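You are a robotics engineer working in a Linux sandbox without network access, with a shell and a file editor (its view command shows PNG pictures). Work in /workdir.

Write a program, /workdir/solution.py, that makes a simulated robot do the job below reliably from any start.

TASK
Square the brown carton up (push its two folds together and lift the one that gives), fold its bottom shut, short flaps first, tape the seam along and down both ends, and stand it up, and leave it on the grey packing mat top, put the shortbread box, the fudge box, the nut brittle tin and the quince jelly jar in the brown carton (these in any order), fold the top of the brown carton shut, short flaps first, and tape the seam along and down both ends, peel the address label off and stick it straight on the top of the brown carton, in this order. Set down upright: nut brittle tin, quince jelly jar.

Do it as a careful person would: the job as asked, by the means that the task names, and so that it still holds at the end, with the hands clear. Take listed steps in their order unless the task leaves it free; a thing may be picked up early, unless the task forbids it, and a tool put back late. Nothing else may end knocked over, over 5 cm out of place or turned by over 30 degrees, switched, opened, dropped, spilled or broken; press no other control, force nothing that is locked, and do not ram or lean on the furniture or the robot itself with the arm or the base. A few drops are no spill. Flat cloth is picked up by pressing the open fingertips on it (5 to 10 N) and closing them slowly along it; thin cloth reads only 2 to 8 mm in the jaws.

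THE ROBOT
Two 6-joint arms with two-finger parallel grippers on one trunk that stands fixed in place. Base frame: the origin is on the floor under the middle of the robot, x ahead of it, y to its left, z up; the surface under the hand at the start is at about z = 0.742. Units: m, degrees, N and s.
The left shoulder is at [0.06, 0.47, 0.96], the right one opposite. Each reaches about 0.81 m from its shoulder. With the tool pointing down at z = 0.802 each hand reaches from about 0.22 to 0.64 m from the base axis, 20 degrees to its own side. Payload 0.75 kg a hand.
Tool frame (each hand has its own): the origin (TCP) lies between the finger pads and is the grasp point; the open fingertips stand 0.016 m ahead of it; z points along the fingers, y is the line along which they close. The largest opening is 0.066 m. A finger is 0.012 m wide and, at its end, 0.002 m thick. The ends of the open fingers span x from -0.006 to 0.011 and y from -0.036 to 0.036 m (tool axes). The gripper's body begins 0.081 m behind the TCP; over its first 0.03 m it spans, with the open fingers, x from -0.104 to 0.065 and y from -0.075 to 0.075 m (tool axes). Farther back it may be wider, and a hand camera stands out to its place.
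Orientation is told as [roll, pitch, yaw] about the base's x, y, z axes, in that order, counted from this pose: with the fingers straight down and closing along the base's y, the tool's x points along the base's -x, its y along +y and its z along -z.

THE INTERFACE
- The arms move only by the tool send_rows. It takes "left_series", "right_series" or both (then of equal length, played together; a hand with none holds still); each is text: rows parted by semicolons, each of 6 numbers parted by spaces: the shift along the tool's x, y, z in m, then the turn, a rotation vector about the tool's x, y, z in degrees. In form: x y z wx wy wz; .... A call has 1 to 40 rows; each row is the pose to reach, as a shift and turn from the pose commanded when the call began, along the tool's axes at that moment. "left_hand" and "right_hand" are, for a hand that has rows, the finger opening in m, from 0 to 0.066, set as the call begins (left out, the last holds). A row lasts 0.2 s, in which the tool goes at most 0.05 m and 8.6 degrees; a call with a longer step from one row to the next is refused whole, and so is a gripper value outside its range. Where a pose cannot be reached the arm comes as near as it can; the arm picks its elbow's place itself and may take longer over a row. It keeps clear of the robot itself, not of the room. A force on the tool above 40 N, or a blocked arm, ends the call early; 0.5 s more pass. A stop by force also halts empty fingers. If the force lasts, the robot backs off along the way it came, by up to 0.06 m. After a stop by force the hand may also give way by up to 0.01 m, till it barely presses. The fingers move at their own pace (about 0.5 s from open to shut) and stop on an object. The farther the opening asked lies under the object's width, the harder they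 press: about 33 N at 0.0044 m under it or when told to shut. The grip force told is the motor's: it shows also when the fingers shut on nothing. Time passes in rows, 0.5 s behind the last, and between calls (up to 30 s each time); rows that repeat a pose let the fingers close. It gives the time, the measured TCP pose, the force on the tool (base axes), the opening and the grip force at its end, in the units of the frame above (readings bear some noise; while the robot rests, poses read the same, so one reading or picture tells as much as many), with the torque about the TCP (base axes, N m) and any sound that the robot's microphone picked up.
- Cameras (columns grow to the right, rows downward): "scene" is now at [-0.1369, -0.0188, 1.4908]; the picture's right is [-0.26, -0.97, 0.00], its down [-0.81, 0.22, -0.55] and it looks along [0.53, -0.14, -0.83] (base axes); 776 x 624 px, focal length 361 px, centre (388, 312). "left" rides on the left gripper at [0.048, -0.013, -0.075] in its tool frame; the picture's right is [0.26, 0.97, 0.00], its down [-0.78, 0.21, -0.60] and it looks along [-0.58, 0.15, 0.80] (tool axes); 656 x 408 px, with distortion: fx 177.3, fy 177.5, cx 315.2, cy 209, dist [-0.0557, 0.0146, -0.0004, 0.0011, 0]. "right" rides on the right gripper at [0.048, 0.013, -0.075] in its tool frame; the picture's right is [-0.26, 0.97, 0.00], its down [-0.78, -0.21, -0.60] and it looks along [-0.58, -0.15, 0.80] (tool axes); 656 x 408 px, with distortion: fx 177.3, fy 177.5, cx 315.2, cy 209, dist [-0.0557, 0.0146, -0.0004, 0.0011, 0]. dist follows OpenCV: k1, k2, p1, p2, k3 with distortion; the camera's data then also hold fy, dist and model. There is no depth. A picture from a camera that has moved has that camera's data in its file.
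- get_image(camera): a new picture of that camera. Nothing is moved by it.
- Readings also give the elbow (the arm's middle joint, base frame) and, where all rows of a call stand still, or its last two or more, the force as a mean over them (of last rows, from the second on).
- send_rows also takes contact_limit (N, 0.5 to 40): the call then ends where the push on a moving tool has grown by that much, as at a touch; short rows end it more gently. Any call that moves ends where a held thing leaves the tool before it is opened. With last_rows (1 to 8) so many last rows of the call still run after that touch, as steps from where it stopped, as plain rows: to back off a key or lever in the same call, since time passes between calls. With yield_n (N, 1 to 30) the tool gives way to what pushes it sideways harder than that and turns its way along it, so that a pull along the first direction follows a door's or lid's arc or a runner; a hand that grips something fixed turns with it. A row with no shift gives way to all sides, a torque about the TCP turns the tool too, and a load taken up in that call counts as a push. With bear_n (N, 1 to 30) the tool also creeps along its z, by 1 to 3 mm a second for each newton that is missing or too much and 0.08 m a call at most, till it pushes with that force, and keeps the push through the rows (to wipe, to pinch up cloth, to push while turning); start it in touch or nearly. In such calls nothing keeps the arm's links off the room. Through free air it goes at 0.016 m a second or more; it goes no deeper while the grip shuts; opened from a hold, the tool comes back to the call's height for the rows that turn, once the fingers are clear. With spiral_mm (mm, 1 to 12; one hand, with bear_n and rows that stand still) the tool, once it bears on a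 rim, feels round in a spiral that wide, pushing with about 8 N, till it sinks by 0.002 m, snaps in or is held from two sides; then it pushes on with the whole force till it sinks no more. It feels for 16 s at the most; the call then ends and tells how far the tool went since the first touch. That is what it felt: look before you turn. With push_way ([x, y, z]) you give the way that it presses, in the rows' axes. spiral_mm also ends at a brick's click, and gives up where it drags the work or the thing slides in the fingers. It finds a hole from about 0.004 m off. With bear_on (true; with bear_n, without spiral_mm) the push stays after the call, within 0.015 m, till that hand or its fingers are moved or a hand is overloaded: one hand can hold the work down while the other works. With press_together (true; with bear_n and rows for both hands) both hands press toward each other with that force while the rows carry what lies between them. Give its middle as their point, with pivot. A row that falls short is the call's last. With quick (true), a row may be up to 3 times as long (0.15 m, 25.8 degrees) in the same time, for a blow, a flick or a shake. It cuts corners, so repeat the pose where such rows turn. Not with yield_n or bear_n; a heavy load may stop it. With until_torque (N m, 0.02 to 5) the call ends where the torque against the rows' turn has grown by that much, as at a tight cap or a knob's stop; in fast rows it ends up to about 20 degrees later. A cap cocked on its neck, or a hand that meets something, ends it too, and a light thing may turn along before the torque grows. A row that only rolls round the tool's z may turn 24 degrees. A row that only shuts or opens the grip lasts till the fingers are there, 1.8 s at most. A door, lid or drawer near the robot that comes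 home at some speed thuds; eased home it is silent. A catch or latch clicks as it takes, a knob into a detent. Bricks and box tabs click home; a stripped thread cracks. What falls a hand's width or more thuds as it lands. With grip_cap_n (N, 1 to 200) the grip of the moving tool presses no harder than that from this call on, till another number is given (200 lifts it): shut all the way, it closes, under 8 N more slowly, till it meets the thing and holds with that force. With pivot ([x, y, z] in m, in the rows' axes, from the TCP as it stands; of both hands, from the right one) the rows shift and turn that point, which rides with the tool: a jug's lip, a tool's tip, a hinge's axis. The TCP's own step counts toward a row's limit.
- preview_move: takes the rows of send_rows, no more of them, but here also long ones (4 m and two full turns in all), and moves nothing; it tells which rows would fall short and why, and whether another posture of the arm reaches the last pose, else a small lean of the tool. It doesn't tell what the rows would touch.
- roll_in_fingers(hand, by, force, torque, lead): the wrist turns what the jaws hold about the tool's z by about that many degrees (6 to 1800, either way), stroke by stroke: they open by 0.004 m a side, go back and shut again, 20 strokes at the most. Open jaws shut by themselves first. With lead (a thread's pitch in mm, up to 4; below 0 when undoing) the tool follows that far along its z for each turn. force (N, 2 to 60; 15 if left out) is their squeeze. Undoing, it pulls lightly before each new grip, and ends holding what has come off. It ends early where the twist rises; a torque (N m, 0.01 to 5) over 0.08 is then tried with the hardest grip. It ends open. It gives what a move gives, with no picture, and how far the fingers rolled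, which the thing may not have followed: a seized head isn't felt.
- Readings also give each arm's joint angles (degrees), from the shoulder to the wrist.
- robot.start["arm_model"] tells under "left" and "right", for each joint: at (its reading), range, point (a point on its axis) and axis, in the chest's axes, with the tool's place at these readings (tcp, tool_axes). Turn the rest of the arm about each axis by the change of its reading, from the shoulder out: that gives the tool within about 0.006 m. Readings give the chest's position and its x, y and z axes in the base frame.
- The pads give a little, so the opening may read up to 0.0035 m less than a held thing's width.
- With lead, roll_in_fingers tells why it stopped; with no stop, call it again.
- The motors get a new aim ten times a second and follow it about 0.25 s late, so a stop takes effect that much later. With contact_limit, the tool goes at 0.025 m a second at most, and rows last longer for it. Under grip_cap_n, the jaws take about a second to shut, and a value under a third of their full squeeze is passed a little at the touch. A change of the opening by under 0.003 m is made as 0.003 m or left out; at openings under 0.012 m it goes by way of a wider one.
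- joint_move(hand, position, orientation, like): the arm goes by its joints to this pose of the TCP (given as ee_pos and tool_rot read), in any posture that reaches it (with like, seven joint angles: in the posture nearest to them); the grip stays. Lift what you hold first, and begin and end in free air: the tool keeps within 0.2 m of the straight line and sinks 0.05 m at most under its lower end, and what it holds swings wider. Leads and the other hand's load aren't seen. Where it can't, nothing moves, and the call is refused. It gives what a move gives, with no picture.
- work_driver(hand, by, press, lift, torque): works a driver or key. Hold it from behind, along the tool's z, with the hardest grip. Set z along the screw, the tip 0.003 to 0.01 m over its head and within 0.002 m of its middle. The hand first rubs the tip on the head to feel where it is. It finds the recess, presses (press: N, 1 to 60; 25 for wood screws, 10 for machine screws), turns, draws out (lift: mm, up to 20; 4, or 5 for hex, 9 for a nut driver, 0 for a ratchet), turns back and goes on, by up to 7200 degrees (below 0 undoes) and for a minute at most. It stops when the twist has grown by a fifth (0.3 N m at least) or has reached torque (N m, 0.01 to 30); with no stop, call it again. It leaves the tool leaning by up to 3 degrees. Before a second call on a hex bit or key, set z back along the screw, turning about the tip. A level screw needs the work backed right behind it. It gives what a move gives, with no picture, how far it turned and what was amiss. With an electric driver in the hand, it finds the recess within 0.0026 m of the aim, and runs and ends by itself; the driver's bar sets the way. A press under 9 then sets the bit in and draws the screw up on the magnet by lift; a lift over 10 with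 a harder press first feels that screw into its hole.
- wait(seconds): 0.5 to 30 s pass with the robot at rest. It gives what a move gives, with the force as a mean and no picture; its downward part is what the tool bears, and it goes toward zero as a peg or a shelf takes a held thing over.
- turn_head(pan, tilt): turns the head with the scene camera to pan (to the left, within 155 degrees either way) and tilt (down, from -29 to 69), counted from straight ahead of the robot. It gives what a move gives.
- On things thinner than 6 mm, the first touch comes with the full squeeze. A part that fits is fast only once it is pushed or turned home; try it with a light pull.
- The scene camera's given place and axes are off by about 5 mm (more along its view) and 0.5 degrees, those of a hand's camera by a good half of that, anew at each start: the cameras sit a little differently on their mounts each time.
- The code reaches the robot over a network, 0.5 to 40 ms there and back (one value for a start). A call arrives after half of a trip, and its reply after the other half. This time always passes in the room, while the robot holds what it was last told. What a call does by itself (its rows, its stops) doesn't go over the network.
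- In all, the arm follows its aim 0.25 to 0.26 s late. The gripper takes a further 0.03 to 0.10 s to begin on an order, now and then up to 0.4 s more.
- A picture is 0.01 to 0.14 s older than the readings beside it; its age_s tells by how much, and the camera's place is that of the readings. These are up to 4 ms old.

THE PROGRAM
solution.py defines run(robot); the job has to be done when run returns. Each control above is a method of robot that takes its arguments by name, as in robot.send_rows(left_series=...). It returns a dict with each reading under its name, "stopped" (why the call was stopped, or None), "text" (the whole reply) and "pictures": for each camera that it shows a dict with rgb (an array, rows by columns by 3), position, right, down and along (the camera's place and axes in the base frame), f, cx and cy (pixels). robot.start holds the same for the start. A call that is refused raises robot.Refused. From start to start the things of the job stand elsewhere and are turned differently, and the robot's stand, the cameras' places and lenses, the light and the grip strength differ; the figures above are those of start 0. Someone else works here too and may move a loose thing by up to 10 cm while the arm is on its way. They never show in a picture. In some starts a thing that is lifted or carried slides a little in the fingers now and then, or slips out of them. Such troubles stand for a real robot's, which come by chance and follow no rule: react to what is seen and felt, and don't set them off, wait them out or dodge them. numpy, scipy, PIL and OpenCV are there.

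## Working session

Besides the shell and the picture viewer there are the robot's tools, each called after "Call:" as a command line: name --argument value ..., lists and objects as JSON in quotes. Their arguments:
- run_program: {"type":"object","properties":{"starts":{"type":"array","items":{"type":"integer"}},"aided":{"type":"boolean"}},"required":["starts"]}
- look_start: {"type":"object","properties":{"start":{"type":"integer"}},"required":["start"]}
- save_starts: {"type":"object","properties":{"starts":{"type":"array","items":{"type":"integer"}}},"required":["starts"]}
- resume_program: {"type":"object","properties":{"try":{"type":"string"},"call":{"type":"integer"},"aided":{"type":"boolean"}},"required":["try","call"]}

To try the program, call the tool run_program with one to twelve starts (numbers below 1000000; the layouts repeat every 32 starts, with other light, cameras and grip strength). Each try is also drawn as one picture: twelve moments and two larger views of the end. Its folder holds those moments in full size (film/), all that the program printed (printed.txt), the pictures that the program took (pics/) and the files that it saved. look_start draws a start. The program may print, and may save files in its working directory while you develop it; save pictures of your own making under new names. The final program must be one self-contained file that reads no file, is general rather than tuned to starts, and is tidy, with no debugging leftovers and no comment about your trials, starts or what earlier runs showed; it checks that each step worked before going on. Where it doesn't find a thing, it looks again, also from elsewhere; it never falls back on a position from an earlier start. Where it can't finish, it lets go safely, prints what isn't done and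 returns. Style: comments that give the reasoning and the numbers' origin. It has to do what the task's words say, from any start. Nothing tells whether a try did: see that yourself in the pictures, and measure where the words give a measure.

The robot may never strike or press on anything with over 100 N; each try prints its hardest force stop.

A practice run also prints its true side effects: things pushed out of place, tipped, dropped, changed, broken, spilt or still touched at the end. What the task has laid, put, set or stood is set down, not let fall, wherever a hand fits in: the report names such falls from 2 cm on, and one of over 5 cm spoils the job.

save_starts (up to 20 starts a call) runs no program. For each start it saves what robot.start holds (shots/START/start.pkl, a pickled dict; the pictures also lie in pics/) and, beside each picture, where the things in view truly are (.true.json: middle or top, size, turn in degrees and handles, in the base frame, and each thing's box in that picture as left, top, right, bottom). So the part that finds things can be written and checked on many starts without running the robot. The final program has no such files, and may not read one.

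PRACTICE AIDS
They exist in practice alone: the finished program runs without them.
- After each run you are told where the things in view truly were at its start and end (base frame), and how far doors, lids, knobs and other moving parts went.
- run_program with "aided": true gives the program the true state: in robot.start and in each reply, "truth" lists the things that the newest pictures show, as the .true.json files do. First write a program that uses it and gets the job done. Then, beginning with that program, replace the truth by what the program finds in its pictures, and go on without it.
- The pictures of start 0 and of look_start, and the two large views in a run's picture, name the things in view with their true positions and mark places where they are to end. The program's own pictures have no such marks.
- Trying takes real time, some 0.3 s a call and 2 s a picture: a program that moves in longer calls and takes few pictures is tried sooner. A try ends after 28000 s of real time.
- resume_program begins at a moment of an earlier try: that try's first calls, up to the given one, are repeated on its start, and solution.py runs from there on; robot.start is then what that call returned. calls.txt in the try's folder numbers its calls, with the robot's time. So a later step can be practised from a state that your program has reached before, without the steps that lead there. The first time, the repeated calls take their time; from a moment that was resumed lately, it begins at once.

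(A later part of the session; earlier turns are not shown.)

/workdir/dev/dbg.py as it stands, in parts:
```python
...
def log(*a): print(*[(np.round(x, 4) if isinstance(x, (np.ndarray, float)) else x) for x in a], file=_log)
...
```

Call:
run_program --starts '[0,1,2,3,10,14]' --aided true

```text
start 0: the program ran to its end; ended at 346 s after 225 calls; force stops 0; side effects: parcel right is still touched; parcel back is still touched; picture: runs/068_start0/film.png
truly, at the start (base frame, m): grey packing mat top top [0.41, -0.16, 0.741], turned -90.0 degrees; shortbread box middle [0.318, 0.209, 0.76], turned 125.0 degrees; brown carton inside top [0.365, -0.085, 0.82], turned -90.0 degrees; fudge box middle [0.305, 0.105, 0.758], turned 4.0 degrees; nut brittle tin middle [0.406, 0.071, 0.772], turned 165.0 degrees; quince jelly jar middle [0.45, 0.231, 0.769], turned -153.0 degrees; address label middle [0.53, 0.15, 0.815], turned -90.0 degrees; brown carton left bottom flap middle [0.325, -0.05, 0.75], turned to 0.0 degrees (shut 90.0, open 0.0); brown carton front bottom flap middle [0.321, -0.085, 0.743], turned to 0.0 degrees (shut 90.0, open 0.0); brown carton left wall middle [0.41, -0.05, 0.75], turned to 2.0 degrees (shut 90.0, open 0.0); brown carton back bottom flap middle [0.321, -0.235, 0.752], turned to 0.0 degrees (shut 90.0, open 0.0); brown carton back wall middle [0.41, -0.235, 0.752], turned to 178.0 degrees (shut 90.0, open 0.0); brown carton left top flap middle [0.495, -0.05, 0.75], turned to 0.0 degrees (shut 90.0, open 0.0); brown carton front top flap middle [0.499, -0.085, 0.743], turned to 0.0 degrees (shut 90.0, open 0.0); brown carton back top flap middle [0.499, -0.235, 0.752], turned to 0.0 degrees (shut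 90.0, open 0.0); label feeder middle [0.556, 0.15, 0.777], turned -90.0 degrees
truly, at the end (base frame, m): brown carton middle [0.436, -0.111, 0.868], turned -88.0 degrees; grey packing mat top top [0.41, -0.16, 0.741], turned -90.0 degrees; shortbread box middle [0.318, 0.209, 0.76], turned 125.0 degrees; brown carton inside top [0.512, -0.108, 0.913], turned -88.0 degrees; fudge box middle [0.305, 0.105, 0.758], turned 4.0 degrees; nut brittle tin middle [0.402, 0.091, 0.771], turned 161.0 degrees; quince jelly jar middle [0.45, 0.231, 0.769], turned -153.0 degrees; address label middle [0.53, 0.15, 0.815], turned -90.0 degrees; brown carton right wall middle [0.488, -0.279, 0.868], turned to 37.7 degrees (shut 90.0, open 0.0); brown carton left wall middle [0.483, -0.057, 0.868], turned to 37.7 degrees (shut 90.0, open 0.0); brown carton back wall middle [0.535, -0.226, 0.868], turned to 142.3 degrees (shut 90.0, open 0.0); brown carton right bottom flap middle [0.487, -0.28, 0.953], turned to -0.7 degrees (shut 90.0, open 0.0); brown carton left bottom flap middle [0.483, -0.057, 0.953], turned to 0.1 degrees (shut 90.0, open 0.0); brown carton back bottom flap middle [0.535, -0.226, 0.957], turned to 0.9 degrees (shut 90.0, open 0.0); brown carton front bottom flap middle [0.436, -0.111, 0.957], turned to 0.5 degrees (shut 90.0, open 0.0); brown carton right top flap middle [0.487, -0.28, 0.783], turned to -0.8 degrees (shut 90.0, open 0.0)
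truly, parts that move: brown carton left bottom flap turns from 90 (shut) to 0 (open) degrees: 0 at the start, -0.1 to 2.1 on the way, 0.1 at the end; brown carton front bottom flap turns from 90 (shut) to 0 (open) degrees: 0 at the start, -1 to 0.8 on the way, 0.5 at the end; brown carton left wall turns from 90 (shut) to 0 (open) degrees: 2 at the start, 2 to 107.4 on the way, 37.7 at the end; brown carton back bottom flap turns from 90 (shut) to 0 (open) degrees: 0 at the start, -6.9 to 3.3 on the way, 0.9 at the end; brown carton back wall turns from 90 (shut) to 0 (open) degrees: 178 at the start, 72.6 to 178 on the way, 142.3 at the end; brown carton left top flap turns from 90 (shut) to 0 (open) degrees: 0 at the start, -0.4 to 1 on the way, -0.4 at the end; brown carton front top flap turns from 90 (shut) to 0 (open) degrees: 0 at the start, -0.2 to 3 on the way, -0.1 at the end; brown carton back top flap turns from 90 (shut) to 0 (open) degrees: 0 at the start, -0.8 to 0.8 on the way, 0.6 at the end
Could not open the carton: stopped in row 14 (right hand): the arm was blocked (hand on something outside); the commanded pose is now the measured one.
Could not square it: stopped in row 22 (right hand): the arm was blocked; the commanded pose is now the measured one.
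Could not square it: stopped in row 23 (right hand): the arm was blocked; the commanded pose is now the measured one.
Could not square it: stopped in row 22 (right hand): the arm was blocked; the commanded pose is now the measured one.
Could not square it: stopped in row 24 (right hand): the arm was blocked; the commanded pose is now the measured one.

start 1: the program ran to its end; ended at 393 s after 242 calls; force stops 0; side effects: none; picture: runs/068_start1/film.png
truly, at the start (base frame, m): grey packing mat top top [0.51, -0.21, 0.741], turned -90.0 degrees; shortbread box middle [0.509, 0.157, 0.76], turned -5.0 degrees; brown carton inside top [0.471, -0.161, 0.82], turned -96.0 degrees; fudge box middle [0.42, 0.076, 0.758], turned -5.0 degrees; nut brittle tin middle [0.52, 0.049, 0.771], turned -85.0 degrees; quince jelly jar middle [0.325, -0.032, 0.769], turned 73.0 degrees; address label middle [0.64, 0.149, 0.815], turned -93.0 degrees; brown carton back wall middle [0.5, -0.315, 0.752], turned to 178.0 degrees (shut 90.0, open 0.0); brown carton back bottom flap middle [0.411, -0.306, 0.752], turned to 0.0 degrees (shut 90.0, open 0.0); brown carton back top flap middle [0.588, -0.324, 0.752], turned to 0.0 degrees (shut 90.0, open 0.0); brown carton front bottom flap middle [0.427, -0.157, 0.743], turned to 0.0 degrees (shut 90.0, open 0.0); brown carton left wall middle [0.518, -0.131, 0.75], turned to 2.0 degrees (shut 90.0, open 0.0); brown carton left bottom flap middle [0.434, -0.122, 0.75], turned to 0.0 degrees (shut 90.0, open 0.0); brown carton left top flap middle [0.603, -0.14, 0.75], turned to 0.0 degrees (shut 90.0, open 0.0); red tape gun middle [0.567, -0.555, 0.769], turned 15.0 degrees
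truly, at the end (base frame, m): brown carton middle [0.415, -0.035, 0.868], turned -98.0 degrees; grey packing mat top top [0.51, -0.21, 0.741], turned -90.0 degrees; shortbread box middle [0.509, 0.157, 0.76], turned -5.0 degrees; fudge box middle [0.443, 0.098, 0.758], turned 1.0 degrees; nut brittle tin middle [0.52, 0.049, 0.771], turned -85.0 degrees; quince jelly jar middle [0.373, 0.187, 0.769], turned 94.0 degrees; address label middle [0.64, 0.149, 0.815], turned -93.0 degrees; brown carton right bottom flap middle [0.439, -0.208, 0.953], turned to -0.9 degrees (shut 90.0, open 0.0); brown carton right wall middle [0.439, -0.208, 0.868], turned to 40.5 degrees (shut 90.0, open 0.0); brown carton back bottom flap middle [0.498, -0.162, 0.957], turned to 1.4 degrees (shut 90.0, open 0.0); brown carton right top flap middle [0.439, -0.208, 0.783], turned to -0.2 degrees (shut 90.0, open 0.0); brown carton back wall middle [0.499, -0.162, 0.868], turned to 139.5 degrees (shut 90.0, open 0.0); red tape gun middle [0.567, -0.555, 0.769], turned 15.0 degrees; yellow dot key middle [0.371, -0.805, 0.749], turned 0.0 degrees
truly, parts that move: brown carton back wall turns from 90 (shut) to 0 (open) degrees: 178 at the start, 76.2 to 178 on the way, 139.5 at the end; brown carton back bottom flap turns from 90 (shut) to 0 (open) degrees: 0 at the start, -6.9 to 3.7 on the way, 1.4 at the end; brown carton back top flap turns from 90 (shut) to 0 (open) degrees: 0 at the start, 0 to 1.5 on the way, 1.5 at the end; brown carton front bottom flap turns from 90 (shut) to 0 (open) degrees: 0 at the start, -0.1 to 1.3 on the way, 1 at the end; brown carton left wall turns from 90 (shut) to 0 (open) degrees: 2 at the start, 2 to 103.8 on the way, 40.5 at the end; brown carton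 left bottom flap turns from 90 (shut) to 0 (open) degrees: 0 at the start, 0 to 0.4 on the way, 0.1 at the end; brown carton left top flap turns from 90 (shut) to 0 (open) degrees: 0 at the start, -0.1 to 1 on the way, 1 at the end; brown carton right bottom flap turns from 90 (shut) to 0 (open) degrees: -0 at the start, -4.6 to 0.4 on the way, -0.9 at the end
Could not square it: stopped in row 24 (right hand): the arm was blocked; the commanded pose is now the measured one.
Could not square it: stopped in row 24 (right hand): the arm was blocked; the commanded pose is now the measured one.
Could not square it: the carton is not square.
Could not square it: the carton is not square.

start 2: the program ran to its end; ended at 330 s after 198 calls; force stops 0; side effects: none; picture: runs/068_start2/film.png
truly, at the start (base frame, m): grey packing mat top top [0.46, -0.16, 0.741], turned -90.0 degrees; shortbread box middle [0.354, 0.215, 0.76], turned -160.0 degrees; brown carton inside top [0.437, -0.097, 0.82], turned -112.0 degrees; fudge box middle [0.351, 0.11, 0.758], turned -158.0 degrees; nut brittle tin middle [0.451, 0.101, 0.771], turned 3.0 degrees; quince jelly jar middle [0.484, 0.214, 0.769], turned -100.0 degrees; address label middle [0.598, 0.142, 0.815], turned -112.0 degrees; brown carton back bottom flap middle [0.341, -0.22, 0.752], turned to 0.0 degrees (shut 90.0, open 0.0); brown carton front bottom flap middle [0.396, -0.081, 0.743], turned to 0.0 degrees (shut 90.0, open 0.0); brown carton back wall middle [0.424, -0.253, 0.752], turned to 178.0 degrees (shut 90.0, open 0.0); brown carton left bottom flap middle [0.413, -0.049, 0.75], turned to 0.0 degrees (shut 90.0, open 0.0); label feeder middle [0.622, 0.132, 0.777],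 turned -112.0 degrees; brown carton left wall middle [0.492, -0.081, 0.75], turned to 2.0 degrees (shut 90.0, open 0.0); brown carton back top flap middle [0.506, -0.285, 0.752], turned to 0.0 degrees (shut 90.0, open 0.0); brown carton front top flap middle [0.561, -0.146, 0.743], turned to 0.0 degrees (shut 90.0, open 0.0); brown carton left top flap middle [0.571, -0.112, 0.75], turned to 0.0 degrees (shut 90.0, open 0.0)
truly, at the end (base frame, m): brown carton middle [0.429, -0.028, 0.868], turned -111.0 degrees; grey packing mat top top [0.46, -0.16, 0.741], turned -90.0 degrees; shortbread box middle [0.354, 0.215, 0.76], turned -160.0 degrees; brown carton inside top [0.501, -0.056, 0.913], turned -111.0 degrees; fudge box middle [0.351, 0.11, 0.758], turned -158.0 degrees; nut brittle tin middle [0.453, 0.116, 0.771], turned 5.0 degrees; quince jelly jar middle [0.484, 0.214, 0.769], turned -100.0 degrees; address label middle [0.598, 0.142, 0.815], turned -112.0 degrees; brown carton right bottom flap middle [0.425, -0.199, 0.953], turned to -1.2 degrees (shut 90.0, open 0.0); brown carton right wall middle [0.425, -0.199, 0.868], turned to 48.7 degrees (shut 90.0, open 0.0); red tape gun middle [0.51, -0.499, 0.769], turned 7.0 degrees; yellow dot key middle [0.322, -0.755, 0.749], turned 0.0 degrees; brown carton back bottom flap middle [0.502, -0.162, 0.957], turned to 1.3 degrees (shut 90.0, open 0.0); blue dot key middle [0.38, -0.755, 0.749], turned 0.0 degrees; pink dot key middle [0.425, -0.755, 0.749], turned 0.0 degrees; brown carton right top flap middle [0.425, -0.199, 0.783], turned to -0.2 degrees (shut 90.0, open 0.0)
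truly, parts that move: brown carton back bottom flap turns from 90 (shut) to 0 (open) degrees: 0 at the start, -8.4 to 3.5 on the way, 1.3 at the end; brown carton front bottom flap turns from 90 (shut) to 0 (open) degrees: 0 at the start, -0.1 to 1.5 on the way, 1.2 at the end; brown carton back wall turns from 90 (shut) to 0 (open) degrees: 178 at the start, 73.1 to 178 on the way, 131.3 at the end; brown carton left bottom flap turns from 90 (shut) to 0 (open) degrees: 0 at the start, -0.2 to 1.4 on the way, 1.1 at the end; brown carton left wall turns from 90 (shut) to 0 (open) degrees: 2 at the start, 2 to 106.9 on the way, 48.7 at the end; brown carton back top flap turns from 90 (shut) to 0 (open) degrees: 0 at the start, 0 to 0.4 on the way, 0.3 at the end; brown carton front top flap turns from 90 (shut) to 0 (open) degrees: 0 at the start, -0.3 to 2.6 on the way, 0 at the end; brown carton left top flap turns from 90 (shut) to 0 (open) degrees: 0 at the start, -0.2 to 0 on the way, -0.2 at the end
Could not square it: stopped in row 23 (right hand): the arm was blocked; the commanded pose is now the measured one.
Could not square it: the carton is not square.
Could not square it: stopped in row 25 (right hand): the arm was blocked; the commanded pose is now the measured one.
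Could not square it: the carton is not square.

start 3: the program ran to its end; ended at 336 s after 200 calls; force stops 0; side effects: parcel is still touched; parcel left is still touched; parcel back bottom is still touched; picture: runs/068_start3/film.png
truly, at the start (base frame, m): grey packing mat top top [0.46, -0.11, 0.741], turned -90.0 degrees; shortbread box middle [0.375, 0.25, 0.76], turned -2.0 degrees; brown carton inside top [0.415, -0.035, 0.82], turned -90.0 degrees; fudge box middle [0.316, 0.156, 0.758], turned 25.0 degrees; nut brittle tin middle [0.424, 0.127, 0.771], turned -161.0 degrees; quince jelly jar middle [0.48, 0.274, 0.769], turned -54.0 degrees; address label middle [0.58, 0.2, 0.815], turned -90.0 degrees; brown carton front bottom flap middle [0.371, -0.035, 0.743], turned to 0.0 degrees (shut 90.0, open 0.0); brown carton left bottom flap middle [0.375, 0.0, 0.75], turned to 0.0 degrees (shut 90.0, open 0.0); brown carton back bottom flap middle [0.371, -0.185, 0.752], turned to 0.0 degrees (shut 90.0, open 0.0); brown carton left wall middle [0.46, 0.0, 0.75], turned to 2.0 degrees (shut 90.0, open 0.0); brown carton back wall middle [0.46, -0.185, 0.752], turned to 178.0 degrees (shut 90.0, open 0.0); label feeder middle [0.606, 0.2, 0.777], turned -90.0 degrees; brown carton left top flap middle [0.545, 0.0, 0.75], turned to 0.0 degrees (shut 90.0, open 0.0); brown carton front top flap middle [0.549, -0.035, 0.743], turned to 0.0 degrees (shut 90.0, open 0.0); brown carton back top flap middle [0.549, -0.185, 0.752], turned to 0.0 degrees (shut 90.0, open 0.0)
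truly, at the end (base frame, m): brown carton middle [0.446, -0.023, 0.868], turned -84.0 degrees; grey packing mat top top [0.46, -0.11, 0.741], turned -90.0 degrees; shortbread box middle [0.375, 0.25, 0.76], turned -2.0 degrees; brown carton inside top [0.522, -0.015, 0.913], turned -84.0 degrees; fudge box middle [0.316, 0.156, 0.758], turned 25.0 degrees; nut brittle tin middle [0.424, 0.199, 0.771], turned -176.0 degrees; quince jelly jar middle [0.48, 0.274, 0.769], turned -54.0 degrees; address label middle [0.58, 0.201, 0.815], turned -90.0 degrees; brown carton right wall middle [0.51, -0.187, 0.868], turned to 38.3 degrees (shut 90.0, open 0.0); brown carton left wall middle [0.49, 0.034, 0.868], turned to 38.3 degrees (shut 90.0, open 0.0); brown carton left bottom flap middle [0.49, 0.034, 0.953], turned to 1.1 degrees (shut 90.0, open 0.0); brown carton right bottom flap middle [0.51, -0.187, 0.953], turned to 0.1 degrees (shut 90.0, open 0.0); brown carton back wall middle [0.554, -0.13, 0.868], turned to 141.7 degrees (shut 90.0, open 0.0); brown carton front bottom flap middle [0.447, -0.023, 0.957], turned to 0.9 degrees (shut 90.0, open 0.0); brown carton back bottom flap middle [0.554, -0.13, 0.957], turned to 0.4 degrees (shut 90.0, open 0.0); brown carton right top flap middle [0.509, -0.187, 0.783], turned to -0.6 degrees (shut 90.0, open 0.0)
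truly, parts that move: brown carton front bottom flap turns from 90 (shut) to 0 (open) degrees: 0 at the start, -0.4 to 1.4 on the way, 0.9 at the end; brown carton left bottom flap turns from 90 (shut) to 0 (open) degrees: 0 at the start, -0.6 to 1.3 on the way, 1.1 at the end; brown carton back bottom flap turns from 90 (shut) to 0 (open) degrees: 0 at the start, -8.4 to 3.9 on the way, 0.4 at the end; brown carton left wall turns from 90 (shut) to 0 (open) degrees: 2 at the start, 2 to 55.8 on the way, 38.3 at the end; brown carton back wall turns from 90 (shut) to 0 (open) degrees: 178 at the start, 80.9 to 178 on the way, 141.7 at the end; brown carton left top flap turns from 90 (shut) to 0 (open) degrees: 0 at the start, -1.3 to 0.2 on the way, -1.2 at the end; brown carton front top flap turns from 90 (shut) to 0 (open) degrees: 0 at the start, 0 to 1.4 on the way, 1 at the end; brown carton back top flap turns from 90 (shut) to 0 (open) degrees: 0 at the start, -0.3 to 0.5 on the way, 0.3 at the end
Could not square it: stopped in row 24 (right hand): the arm was blocked; the commanded pose is now the measured one.
Could not square it: the carton is not square.
Could not square it: the carton is not square.
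Could not square it: stopped in row 25 (right hand): the arm was blocked; the commanded pose is now the measured one.

start 10: the program ran to its end; ended at 479 s after 297 calls; force stops 1, the hardest at 43 N; side effects: none; picture: runs/068_start10/film.png
truly, at the start (base frame, m): grey packing mat top top [0.41, -0.26, 0.741], turned -90.0 degrees; shortbread box middle [0.312, 0.126, 0.76], turned 4.0 degrees; brown carton inside top [0.399, -0.2, 0.82], turned -122.0 degrees; fudge box middle [0.33, 0.014, 0.758], turned -28.0 degrees; nut brittle tin middle [0.428, 0.003, 0.771], turned 180.0 degrees; quince jelly jar middle [0.428, 0.105, 0.769], turned -176.0 degrees; address label middle [0.551, 0.042, 0.815], turned -95.0 degrees; brown carton left wall middle [0.455, -0.194, 0.75], turned to 2.0 degrees (shut 90.0, open 0.0); brown carton back wall middle [0.356, -0.351, 0.752], turned to 178.0 degrees (shut 90.0, open 0.0); brown carton front bottom flap middle [0.361, -0.177, 0.743], turned to 0.0 degrees (shut 90.0, open 0.0); brown carton left bottom flap middle [0.383, -0.149, 0.75], turned to 0.0 degrees (shut 90.0, open 0.0); brown carton front top flap middle [0.511, -0.272, 0.743], turned to 0.0 degrees (shut 90.0, open 0.0); brown carton left top flap middle [0.527, -0.24, 0.75], turned to 0.0 degrees (shut 90.0, open 0.0); brown carton back bottom flap middle [0.281, -0.303, 0.752], turned to 0.0 degrees (shut 90.0, open 0.0); brown carton back top flap middle [0.431, -0.398, 0.752], turned to 0.0 degrees (shut 90.0, open 0.0); label feeder middle [0.577, 0.04, 0.777], turned -95.0 degrees
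truly, at the end (base frame, m): brown carton middle [0.427, -0.042, 0.868], turned -100.0 degrees; grey packing mat top top [0.41, -0.26, 0.741], turned -90.0 degrees; shortbread box middle [0.312, 0.126, 0.76], turned 4.0 degrees; fudge box middle [0.33, 0.014, 0.758], turned -28.0 degrees; nut brittle tin middle [0.376, 0.071, 0.771], turned 175.0 degrees; quince jelly jar middle [0.428, 0.105, 0.769], turned -176.0 degrees; address label middle [0.551, 0.042, 0.815], turned -95.0 degrees; brown carton right bottom flap middle [0.439, -0.22, 0.953], turned to -0.7 degrees (shut 90.0, open 0.0); brown carton right wall middle [0.439, -0.22, 0.868], turned to 34.7 degrees (shut 90.0, open 0.0); brown carton back bottom flap middle [0.493, -0.179, 0.957], turned to 0.9 degrees (shut 90.0, open 0.0); red tape gun middle [0.465, -0.598, 0.769], turned 2.0 degrees; brown carton back wall middle [0.493, -0.179, 0.868], turned to 145.3 degrees (shut 90.0, open 0.0); brown carton right top flap middle [0.439, -0.22, 0.783], turned to 0.6 degrees (shut 90.0, open 0.0)
truly, parts that move: brown carton left wall turns from 90 (shut) to 0 (open) degrees: 2 at the start, 2 to 90.9 on the way, 34.7 at the end; brown carton back wall turns from 90 (shut) to 0 (open) degrees: 178 at the start, 89.1 to 178 on the way, 145.3 at the end; brown carton front bottom flap turns from 90 (shut) to 0 (open) degrees: 0 at the start, -2.9 to 0.9 on the way, 0.9 at the end; brown carton left bottom flap turns from 90 (shut) to 0 (open) degrees: 0 at the start, 0 to 1.6 on the way, 0.6 at the end; brown carton front top flap turns from 90 (shut) to 0 (open) degrees: 0 at the start, -1.6 to 13.7 on the way, -0.4 at the end; brown carton left top flap turns from 90 (shut) to 0 (open) degrees: 0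 at the start, -1.2 to 3.4 on the way, -1 at the end; brown carton back bottom flap turns from 90 (shut) to 0 (open) degrees: 0 at the start, -9.4 to 3.2 on the way, 0.9 at the end; brown carton back top flap turns from 90 (shut) to 0 (open) degrees: 0 at the start, -1.1 to 0.2 on the way, 0 at the end
Could not open the carton: stopped in row 14 (right hand): the arm was blocked (hand on something outside); the commanded pose is now the measured one.
Could not open the carton: stopped in row 1 (right hand): the force on the tool passed its limit at 43 N (the readings are from after the stop); the commanded pose is now the measured one.
Could not square it: the carton is not square.
Could not square it: stopped in row 25 (right hand): the arm was blocked; the commanded pose is now the measured one.
Could not square it: the carton is not square.
Could not square it: the carton is not square.

start 14: the program ran to its end; ended at 271 s after 173 calls; force stops 0; side effects: none; picture: runs/068_start14/film.png
truly, at the start (base frame, m): brown carton middle [0.41, 0.015, 0.743], turned -90.0 degrees; grey packing mat top top [0.41, -0.06, 0.741], turned -90.0 degrees; shortbread box middle [0.325, 0.3, 0.76], turned -2.0 degrees; brown carton inside top [0.365, 0.015, 0.82], turned -90.0 degrees; fudge box middle [0.285, 0.201, 0.758], turned 89.0 degrees; nut brittle tin middle [0.405, 0.205, 0.771], turned -90.0 degrees; quince jelly jar middle [0.435, 0.3, 0.769], turned -90.0 degrees; address label middle [0.53, 0.25, 0.815], turned -90.0 degrees; brown carton front bottom flap middle [0.321, 0.015, 0.743], turned to 0.0 degrees (shut 90.0, open 0.0); brown carton back bottom flap middle [0.321, -0.135, 0.752], turned to 0.0 degrees (shut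 90.0, open 0.0); brown carton left bottom flap middle [0.325, 0.05, 0.75], turned to 0.0 degrees (shut 90.0, open 0.0); brown carton back wall middle [0.41, -0.135, 0.752], turned to 178.0 degrees (shut 90.0, open 0.0); brown carton left wall middle [0.41, 0.05, 0.75], turned to 2.0 degrees (shut 90.0, open 0.0); brown carton front top flap middle [0.499, 0.015, 0.743], turned to 0.0 degrees (shut 90.0, open 0.0); brown carton left top flap middle [0.495, 0.05, 0.75], turned to 0.0 degrees (shut 90.0, open 0.0); brown carton back top flap middle [0.499, -0.135, 0.752], turned to 0.0 degrees (shut 90.0, open 0.0)
truly, at the end (base frame, m): brown carton middle [0.362, -0.162, 0.868], turned -23.0 degrees; grey packing mat top top [0.41, -0.06, 0.741], turned -90.0 degrees; shortbread box middle [0.325, 0.3, 0.76], turned -2.0 degrees; brown carton inside top [0.393, -0.091, 0.913], turned -23.0 degrees; fudge box middle [0.285, 0.201, 0.758], turned 89.0 degrees; nut brittle tin middle [0.405, 0.205, 0.771], turned -90.0 degrees; quince jelly jar middle [0.435, 0.3, 0.769], turned -90.0 degrees; address label middle [0.53, 0.25, 0.815], turned -90.0 degrees; brown carton back bottom flap middle [0.494, -0.083, 0.957], turned to -0.2 degrees (shut 90.0, open 0.0); brown carton front bottom flap middle [0.362, -0.163, 0.957], turned to -1.5 degrees (shut 90.0, open 0.0); brown carton right bottom flap middle [0.529, -0.167, 0.953], turned to 1.3 degrees (shut 90.0, open 0.0); brown carton left bottom flap middle [0.326, -0.078, 0.953], turned to 1.0 degrees (shut 90.0, open 0.0); brown carton back wall middle [0.493, -0.083, 0.868], turned to 126.6 degrees (shut 90.0, open 0.0); brown carton right wall middle [0.53, -0.168, 0.868], turned to 53.4 degrees (shut 90.0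, open 0.0); brown carton left wall middle [0.326, -0.077, 0.868], turned to 53.4 degrees (shut 90.0, open 0.0); red tape gun middle [0.429, -0.363, 0.769], turned 5.0 degrees
truly, parts that move: brown carton front bottom flap turns from 90 (shut) to 0 (open) degrees: 0 at the start, -1.6 to 0.2 on the way, -1.5 at the end; brown carton back bottom flap turns from 90 (shut) to 0 (open) degrees: 0 at the start, -6.5 to 0.9 on the way, -0.2 at the end; brown carton left bottom flap turns from 90 (shut) to 0 (open) degrees: 0 at the start, 0 to 3.2 on the way, 1 at the end; brown carton back wall turns from 90 (shut) to 0 (open) degrees: 178 at the start, 71.4 to 178 on the way, 126.6 at the end; brown carton left wall turns from 90 (shut) to 0 (open) degrees: 2 at the start, 2 to 108.6 on the way, 53.4 at the end; brown carton front top flap turns from 90 (shut) to 0 (open) degrees: 0 at the start, -0.4 to 2.5 on the way, 1.3 at the end; brown carton left top flap turns from 90 (shut) to 0 (open) degrees: 0 at the start, 0 to 0 on the way, -0 at the end; brown carton back top flap turns from 90 (shut) to 0 (open) degrees: 0 at the start, -0.6 to 0.8 on the way, -0.5 at the end
Could not square it: stopped in row 23 (right hand): the arm was blocked; the commanded pose is now the measured one.
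Could not fold the bottom's short flaps: a short flap still stands open.
Could not fold the bottom's short flaps: a short flap still stands open.
Could not fold the bottom's short flaps: the right hand missed the flap.
Could not fold the bottom's short flaps: the carton is not where it was.
```

```bash
cd /workdir; cat > lg <<'E'
#!/bin/bash
# ./lg start [from-pattern] [lines] [cols]: the newest run's log of a start
cd /workdir; r=$(ls -d runs/*_start$1 | tail -1); echo "== $r"; sed -n "/${2:-.}/,\$p" $r/log.txt | head -${3:-60} | sed -E 's/([^0-9])0\./\1./g; s/\[ +/[/g; s/ +\]/]/g; s/ +/ /g' | cut -c1-${4:-190}
E
./lg 14 . 100; ./lg 2 'MARK 2' 50
```

```text
== runs/068_start14
mat [.4101 -.0594 -.0245] scene [-.0022 -.0024 -.007 -.026 -.1692 .0607] kept 14 of 14 
left [.092 .32 -.749 .299 .697 3.859 -. -. -.002 -. .003 -.001 .043 .287 -.002] 
right [.168 .149 -.752 -.167 .64 .687 -. -.001 -.002 .005 . .007 .07 -.123 -.109]
#55 SEE c[412 -59 748] yaw-90 zt90 sk2 f[0 0 0 0 0 0 0 0] shown .28 
#56 thing nut brittle tin [405 205 0] score 1.00 err[0 -0 0]
#56 thing quince jelly jar [435 300 0] score .86 err[0 -0 0]
#56 thing fudge box [286 203 89] score .83 err[1 1 0]
#56 thing shortbread box [326 301 -2] score .86 err[1 0 -0]
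#56 thing label feeder [557 251 0] score .95 err[1 0 0]
#56 thing tape gun [464 -349 5] score .86 err[-2 1 0]
=== MARK 1 make room call 57 t 72 real 123
=== MARK 2 open the carton call 58 t 74 real 124
PLACE room 7 nr 35 c[480 -70 748] yaw-102 zt90 sk2 f[0 0 0 0 0 0 0 0]
r drag_the_carton room 22 [15, 0, 0] [48 30 82 2 54 -8] 
#60 SEE c[412 -59 748] yaw-90 zt90 sk2 f[0 0 0 0 0 0 0 0] shown .27 err[2 1 0 -0 0] f[0 0 0 0]
#62 dragged c[465 -59 748] yaw-97 zt90 sk2 f[0 0 0 0 0 0 0 0] | r e[-10 12 4] F[-8 -4 11] w66
#65 SEE c[474 -68 748] yaw-98 zt90 sk2 f[0 0 0 0 0 0 0 0] shown .29 err[9 -9 0 -1 0] f[0 0 0 0]
PLACE room 7 nr 35 c[480 -70 748] yaw-102 zt90 sk2 f[0 0 0 0 0 0 0 0]
r lift_the_fold room 2 [60] [20 4 132 -100 -23 -14] <- finger tape gun at 0/16
l pin_the_ledge room 10 [0, 41] [72 31 95 -53 48 9] 
#68 SEE c[474 -67 748] yaw-98 zt90 sk2 f[0 0 0 0 0 0 0 0] shown .22 err[2 -0 0 -0 0] f[0 0 0 0]
3.6 .2 .7 -.1 .6 .0 -.2 -.7 -.6 mat .7389 ledge .0029
#85 pin c[484 -77 748] yaw-101 zt90 sk2 f[-0 0 0 0 0 0 0 0] | l e[1 -7 13] F[-6 8 16] w0 r e[1 -0 0] F[0 -0 -1] w60
#86 SEE c[486 -76 748] yaw-101 zt90 sk2 f[0 0 0 0 0 0 0 0] shown .26 err[2 -1 0 0 0] f[0 0 0 -0]
#91 under .7407 c[487 -76 748] yaw-101 zt90 sk2 f[-0 0 0 0 -0 0 0 0] | l e[3 -8 13] F[-3 5 13] w0 r e[6 -11 -2] F[-5 -8 2] w60
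#92 th30 c[493 -63 780] yaw-99 zt90 sk28 f[0 0 0 0 -0 0 0 0] | l e[6 -6 13] F[-4 6 15] w0 r e[4 -8 -1] F[2 -2 -6] w60
#93 th110 c[508 26 816] yaw-99 zt90 sk108 f[-0 0 0 0 -0 0 0 0] | l e[7 -7 13] F[-4 4 13] w0 r e[2 -1 2] F[-3 -4 3] w60
#100 SEE c[497 -37 806] yaw-99 zt90 sk55 f[0 0 0 0 0 0 0 0] shown .26 err[-12 -64 -10 -0 -53] f[0 0 0 -0]
=== MARK 3 stand it bottom up call 101 t 139 real 234
PLACE room 15 nr 6 c[450 -110 867] yaw-105 zt0 sk55 f[0 0 0 0 0 0 0 0]
r carry_the_carton room 17 [2, 15, 1, 20] [78 28 105 -87 64 44] 
#103 SEE c[497 -38 806] yaw-100 zt90 sk55 f[0 0 0 0 0 0 0 0] shown .24 err[3 -2 -1 -0 -0] f[0 0 0 -0]
#104 astride c[495 -36 807] yaw-99 zt90 sk55 f[0 0 0 0 -0 0 0 0] | r e[3 1 -1] F[-2 -5 2] w50
#105 grip c[487 -26 814] yaw-102 zt78 sk41 f[0 0 -6 0 3 0 0 0] | r e[2 2 1] F[-1 2 -4] w2
#106 over c[440 -124 880] yaw-105 zt176 sk120 f[0 0 3 0 -2 0 0 0] | r e[0 -1 -0] F[-9 -5 -3] w2
#107 down c[441 -124 872] yaw-105 zt177 sk119 f[0 0 3 0 1 0 0 0] | r e[1 -2 2] F[10 6 2] w2
#111 SEE c[442 -127 867] yaw-104 zt0 sk61 f[0 -1 2 2 0 0 0 0] shown .27 err[4 -2 -1 0 0] f[-0 -1 1 2]
=== MARK 4 square it call 112 t 158 real 265
PLACE room 17 nr 0 c[442 -127 867] yaw-104 zt0 sk61 f[0 -1 2 2 0 0 0 0]
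l push_a_fold room 22 [70] [38 9 107 -87 -34 72] 
r push_a_fold room 17 [60] [-1 23 80 57 98 -110] 
#115 SEE c[442 -128 867] yaw-104 zt0 sk61 f[0 -1 2 2 0 0 0 0] shown .26 err[4 -3 -1 0 0] f[-0 -1 1 1]
#116 beside c[438 -126 868] yaw-105 zt0 sk61 f[0 0 1 0 3 0 0 0] | l e[1 1 -1] F[2 -1 3] w50 r e[-0 -0 1] F[1 -0 1] w50
STOP 117 stopped in row 23 (right hand): the arm was blocked; the commanded pose is now the measured one
STUCK 117 square it stopped in row 23 (right hand): the arm was blocked; the commanded pose is now the measured one
STOP 119 stopped in row 1 (right hand): the held thing left the tool; the commanded pose is now the measured one
jump left 1 -.014 -.009
#128 SEE c[471 -125 867] yaw-95 zt0 sk92 f[1 -3 5 2 0 0 0 0] shown .21 err[7 22 -1 1 17] f[1 -3 4 2]
#129 thing nut brittle tin [405 205 0] score 1.08 err[0 -0 0]
#129 thing quince jelly jar [435 300 0] score .99 err[0 -0 0]
#129 thing fudge box [286 201 89] score .83 err[1 -0 -0]
#129 thing shortbread box [326 301 -2] score .87 err[1 0 -0]
#129 thing label feeder [557 251 0] score .95 err[1 0 0]
#129 thing tape gun [463 -349 5] score .86 err[-2 1 0]
=== MARK 5 fold the bottom's short flaps call 130 t 190 real 318
PLACE room 7 nr 0 c[471 -125 867] yaw-95 zt0 sk92 f[1 -3 5 2 0 0 0 0]
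l fold_a_short_flap room 7 [40, 0, 180] [31 31 61 52 66 105] 
r fold_a_short_flap room 9 [40, 12, 180] [0 16 86 55 91 76] 
#133 SEE c[471 -125 867] yaw-95 zt0 sk92 f[1 3 5 2 0 0 0 0] shown .21 err[7 22 -1 1 17] f[1 3 4 2]
#134 beside c[465 -128 868] yaw-94 zt0 sk71 f[0 2 1 0 3 0 0 0] | l e[-0 -0 -0] F[-6 5 -0] w40 r e[-0 1 0] F[1 -1 2] w40
#135 half c[464 -118 868] yaw-41 zt0 sk31 f[-1 2 -3 3 3 0 0 0] | l e[0 -0 8] F[-8 10 6] w40 r e[0 -2 -4] F[-5 -3 1] w40
#136 over c[468 -122 868] yaw-45 zt0 sk46 f[-1 1 -1 1 3 0 0 0] | l e[11 16 -8] F[10 -8 -0] w40 r e[3 -15 -9] F[1 -0 2] w40
#141 SEE c[476 -145 867] yaw-95 zt0 sk92 f[2 33 49 -0 0 0 0 0] shown .13 err[29 -41 -1 -68 47] f[3 32 50 -1]
STUCK 141 fold the bottom's short flaps a short flap still stands open
#143 SEE c[475 -145 867] yaw-95 zt0 sk92 f[-7 35 49 -0 0 0 0 0] shown .13 err[28 -41 -1 -68 47] f[-6 33 50 -1]
#144 thing nut brittle tin [405 205 0] score 1.08 err[0 -0 0]
#144 thing quince jelly jar [435 300 0] score .99 err[0 -0 0]
#144 thing fudge box [286 201 89] score .88 err[1 -0 0]
#144 thing shortbread box [326 301 -2] score .85 err[1 0 -0]
#144 thing label feeder [557 251 0] score .96 err[1 0 0]
#144 thing tape gun [463 -349 5] score .86 err[-2 1 0]
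PLACE room 8 nr 0 c[475 -145 867] yaw-95 zt0 sk92 f[-7 35 49 -0 0 0 0 0]
l fold_a_short_flap room 8 [40, 0, 180] [32 33 57 -129 -66 -72] 
r fold_a_short_flap room 14 [30, 12, 180] [3 17 83 55 89 78] 
#147 SEE c[476 -145 867] yaw-95 zt0 sk92 f[-7 35 49 -0 0 0 0 0] shown .13 err[28 -40 -1 -68 47] f[-6 34 50 -1]
#148 beside c[447 -106 868] yaw-27 zt0 sk45 f[-1 1 -1 1 3 0 -0 0] | l e[0 -1 -2] F[-7 5 -0] w40 r e[-2 2 0] F[1 -0 2] w40
#149 half c[435 -124 875] yaw-24 zt8 sk44 f[-1 1 -0 1 3 0 -0 0] | l e[-2 0 -6] F[-10 9 -0] w40 r e[0 -3 -3] F[-4 -2 0] w40
#150 over c[435 -132 868] yaw-25 zt0 sk45 f[-1 1 -0 1 3 0 -1 0] | l e[15 17 -11] F[11 -10 -1] w40 r e[4 -16 -7] F[2 -0 3] w40
#155 SEE c[474 -166 867] yaw-97 zt0 sk92 f[-2 44 55 -0 0 0 0 0] shown .12 err[39 -37 -1 -73 47] f[-1 43 56 -1]
STUCK 155 fold the bottom's short flaps a short flap still stands open
#157 SEE c[474 -166 867] yaw-97 zt0 sk92 f[12 46 58 -0 0 0 0 0] shown .13 err[39 -37 -1 -73 47] f[13 45 59 -1]
#158 thing nut brittle tin [405 205 0] score 1.08 err[0 -0 0]
#158 thing quince jelly jar [435 300 0] score .99 err[0 -0 0]
#158 thing fudge box [286 201 89] score .88 err[1 -0 0]
#158 thing shortbread box [326 301 -2] score .86 err[1 0 -0]
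#158 thing label feeder [557 251 0] score .96 err[1 0 0]
#158 thing tape gun [464 -349 5] score .84 err[-2 1 0]
PLACE room 9 nr 1 c[460 -100 867] yaw-90 zt0 sk92 f[12 46 58 -0 0 0 0 0]
r carry_the_carton room 25 [0, -15, 1, 0] [31 20 63 19 96 132] 
#160 SEE c[483 -167 867] yaw-97 zt0 sk92 f[6 50 61 -0 0 0 0 0] shown .13 err[49 -41 -1 -72 44] f[7 48 61 -1]
#161 astride c[429 -128 870] yaw-25 zt3 sk52 f[-2 1 -0 1 1 0 -1 0] | r e[-1 -0 1] F[1 1 4] w50
#162 grip c[427 -126 870] yaw-23 zt1 sk53 f[-2 1 -0 1 1 0 -1 0] | r e[-2 -0 -2] F[-3 -3 -0] w0
STUCK 162 fold the bottom's short flaps the right hand missed the flap
#168 SEE c[442 -153 867] yaw-96 zt0 sk92 f[12 43 60 -0 0 0 0 0] shown .12 err[14 -31 -1 -73 39] f[13 42 60 -1]
#169 thing nut brittle tin [405 205 0] score 1.08 err[0 -0 0]
#169 thing quince jelly jar [435 300 0] score .99 err[0 -0 0]
#169 thing fudge box [286 201 89] score .88 err[1 -0 0]
#169 thing shortbread box [326 301 -2] score .86 err[1 0 -0]
#169 thing label feeder [557 251 0] score .96 err[1 0 0]
#169 thing tape gun [463 -350 5] score .84 err[-2 0 0]
== runs/068_start2
=== MARK 2 open the carton call 64 t 84 real 140
PLACE room 9 nr 3 c[460 -130 748] yaw-102 zt90 sk2 f[0 0 0 0 0 0 0 0]
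r drag_the_carton room 25 [15, 0, 0] [36 20 98 -2 47 6] 
#66 SEE c[451 -180 748] yaw-111 zt90 sk2 f[0 0 0 0 0 0 0 0] shown .26 err[2 -1 0 1 0] f[0 0 0 0]
#71 dragged c[468 -145 748] yaw-105 zt90 sk2 f[0 0 0 0 0 0 0 0] | r e[8 -10 4] F[-4 -8 13] w65
#74 SEE c[461 -135 748] yaw-104 zt90 sk2 f[0 0 0 0 0 0 0 0] shown .26 err[1 -1 0 0 0] f[-0 0 0 0]
PLACE room 10 nr 0 c[461 -135 748] yaw-104 zt90 sk2 f[0 0 0 0 0 0 0 0]
r lift_the_fold room 10 [60] [12 -5 143 -94 -23 -21] 
l pin_the_ledge room 11 [0, 41] [73 37 84 -50 47 0] 
#77 SEE c[461 -135 748] yaw-105 zt90 sk2 f[0 0 0 0 0 0 0 0] shown .20 err[2 -0 0 -0 0] f[-0 0 0 0]
0.9 .4 -.7 -.0 .2 .1 .4 -.4 .1 mat .7396 ledge .0033
#94 pin c[474 -148 748] yaw-109 zt90 sk2 f[-0 0 0 0 0 0 0 0] | l e[1 -7 13] F[-5 6 13] w0 r e[1 0 1] F[1 0 -1] w60
#95 SEE c[474 -147 745] yaw-109 zt90 sk0 f[0 0 0 0 0 0 0 0] shown .21 err[2 -2 -3 0 -2] f[0 0 0 -0]
#99 under .7410 c[476 -148 749] yaw-109 zt90 sk3 f[-0 0 0 0 0 0 0 0] | l e[3 -7 13] F[-2 4 12] w0 r e[3 -7 -1] F[-4 -6 2] w60
#100 th30 c[483 -134 785] yaw-107 zt94 sk27 f[1 0 0 0 0 0 0 0] | l e[7 -5 13] F[-3 8 13] w0 r e[4 -6 1] F[1 -3 -4] w60
#101 th110 c[511 -50 817] yaw-107 zt90 sk106 f[-0 0 0 1 0 0 0 0] | l e[7 -5 13] F[-3 5 12] w0 r e[3 -2 1] F[-5 -4 4] w60
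#108 SEE c[488 -109 805] yaw-107 zt90 sk53 f[0 0 0 0 0 0 0 0] shown .25 err[2 -1 -0 0 -0] f[0 0 0 -1]
=== MARK 3 stand it bottom up call 109 t 150 real 256
PLACE room 16 nr 0 c[450 -140 867] yaw-105 zt0 sk53 f[0 0 0 0 0 0 0 0]
r carry_the_carton room 16 [2, 15, 1, 20] [79 24 112 -84 69 49] 
#111 SEE c[486 -109 805] yaw-107 zt90 sk53 f[0 0 0 0 0 0 0 0] shown .20 err[-1 -1 -0 -0 -0] f[0 0 0 -1]
#112 astride c[489 -111 805] yaw-107 zt90 sk53 f[0 0 0 1 0 0 0 0] | r e[1 -0 0] F[-2 -3 1] w50
#113 grip c[485 -105 812] yaw-110 zt81 sk43 f[0 0 -8 1 3 0 0 0] | r e[2 1 2] F[1 4 -4] w3
#114 over c[445 -156 880] yaw-105 zt176 sk122 f[0 0 3 0 -2 0 0 1] | r e[-1 -2 -2] F[-9 -5 -4] w2
#115 down c[446 -154 873] yaw-106 zt177 sk121 f[0 0 3 0 1 0 0 1] | r e[0 -1 1] F[9 5 1] w2
#119 SEE c[444 -159 867] yaw-104 zt0 sk59 f[0 2 7 2 0 0 0 0] shown .23 err[4 -4 -1 1 0] f[-0 2 5 0]
=== MARK 4 square it call 120 t 169 real 290
PLACE room 17 nr 0 c[444 -159 867] yaw-104 zt0 sk59 f[0 2 7 2 0 0 0 0]
l push_a_fold room 19 [70] [41 14 101 -89 -32 75] 
r push_a_fold room 17 [60] [-5 22 81 56 100 -112] 
#123 SEE c[443 -156 867] yaw-104 zt0 sk59 f[3 1 5 2 0 0 0 0] shown .24 err[3 -1 -1 1 0] f[2 1 4 0]
#124 beside c[442 -158 868] yaw-105 zt0 sk59 f[0 0 1 1 3 0 0 0] | l e[0 1 -2] F[-0 -0 3] w50 r e[-2 -0 -2] F[2 0 2] w50
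STOP 125 stopped in row 23 (right hand): the arm was blocked; the commanded pose is now the measured one
STUCK 125 square it stopped in row 23 (right hand): the arm was blocked; the commanded pose is now the measured one
jump left 1 -.008 -.003
#135 SEE c[469 -177 867] yaw-88 zt0 sk51 f[3 2 5 3 0 0 0 0] shown .20 err[3 -0 -1 -1 3] f[2 2 4 1]
#136 thing nut brittle tin [448 111 0] score 1.02 err[-3 -0 0]
#136 thing quince jelly jar [479 217 0] score 1.05 err[-3 -0 0]
#136 thing fudge box [347 113 23] score .96 err[-2 0 1]
#136 thing shortbread box [349 218 20] score .85 err[-3 0 -0]
#136 thing label feeder [617 137 339] score .87 err[-3 2 1]
#136 thing tape gun [544 -481 8] score .90 err[1 2 1]
PLACE room 18 nr 1 c[450 -140 867] yaw-110 zt0 sk51 f[3 2 5 3 0 0 0 0]
r carry_the_carton room 24 [1, 0, 1, 0] [29 16 67 -1 98 66] 
#138 SEE c[470 -177 867] yaw-86 zt0 sk47 f[1 -0 4 6 0 0 0 0] shown .21 err[3 0 -1 1 -1] f[1 -0 3 5]
#139 astride c[469 -180 868] yaw-87 zt0 sk48 f[0 0 1 1 3 0 0 0] | r e[1 -1 -1] F[1 0 2] w50
#140 grip c[469 -180 868] yaw-87 zt0 sk49 f[0 1 1 1 3 0 0 0] | r e[2 -1 -2] F[-0 1 5] w2
#141 over c[454 -143 874] yaw-113 zt1 sk53 f[0 -4 1 1 3 0 0 0] | r e[-0 -0 -2] F[6 3 0] w2
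#142 down c[454 -142 870] yaw-113 zt1 sk53 f[0 1 1 1 3 0 0 0] | r e[-1 0 1] F[-5 -5 -2] w2
#146 SEE c[453 -143 867] yaw-112 zt0 sk54 f[2 2 6 2 0 0 0 0] shown .24 err[2 -4 -1 1 0] f[2 2 4 0]
```

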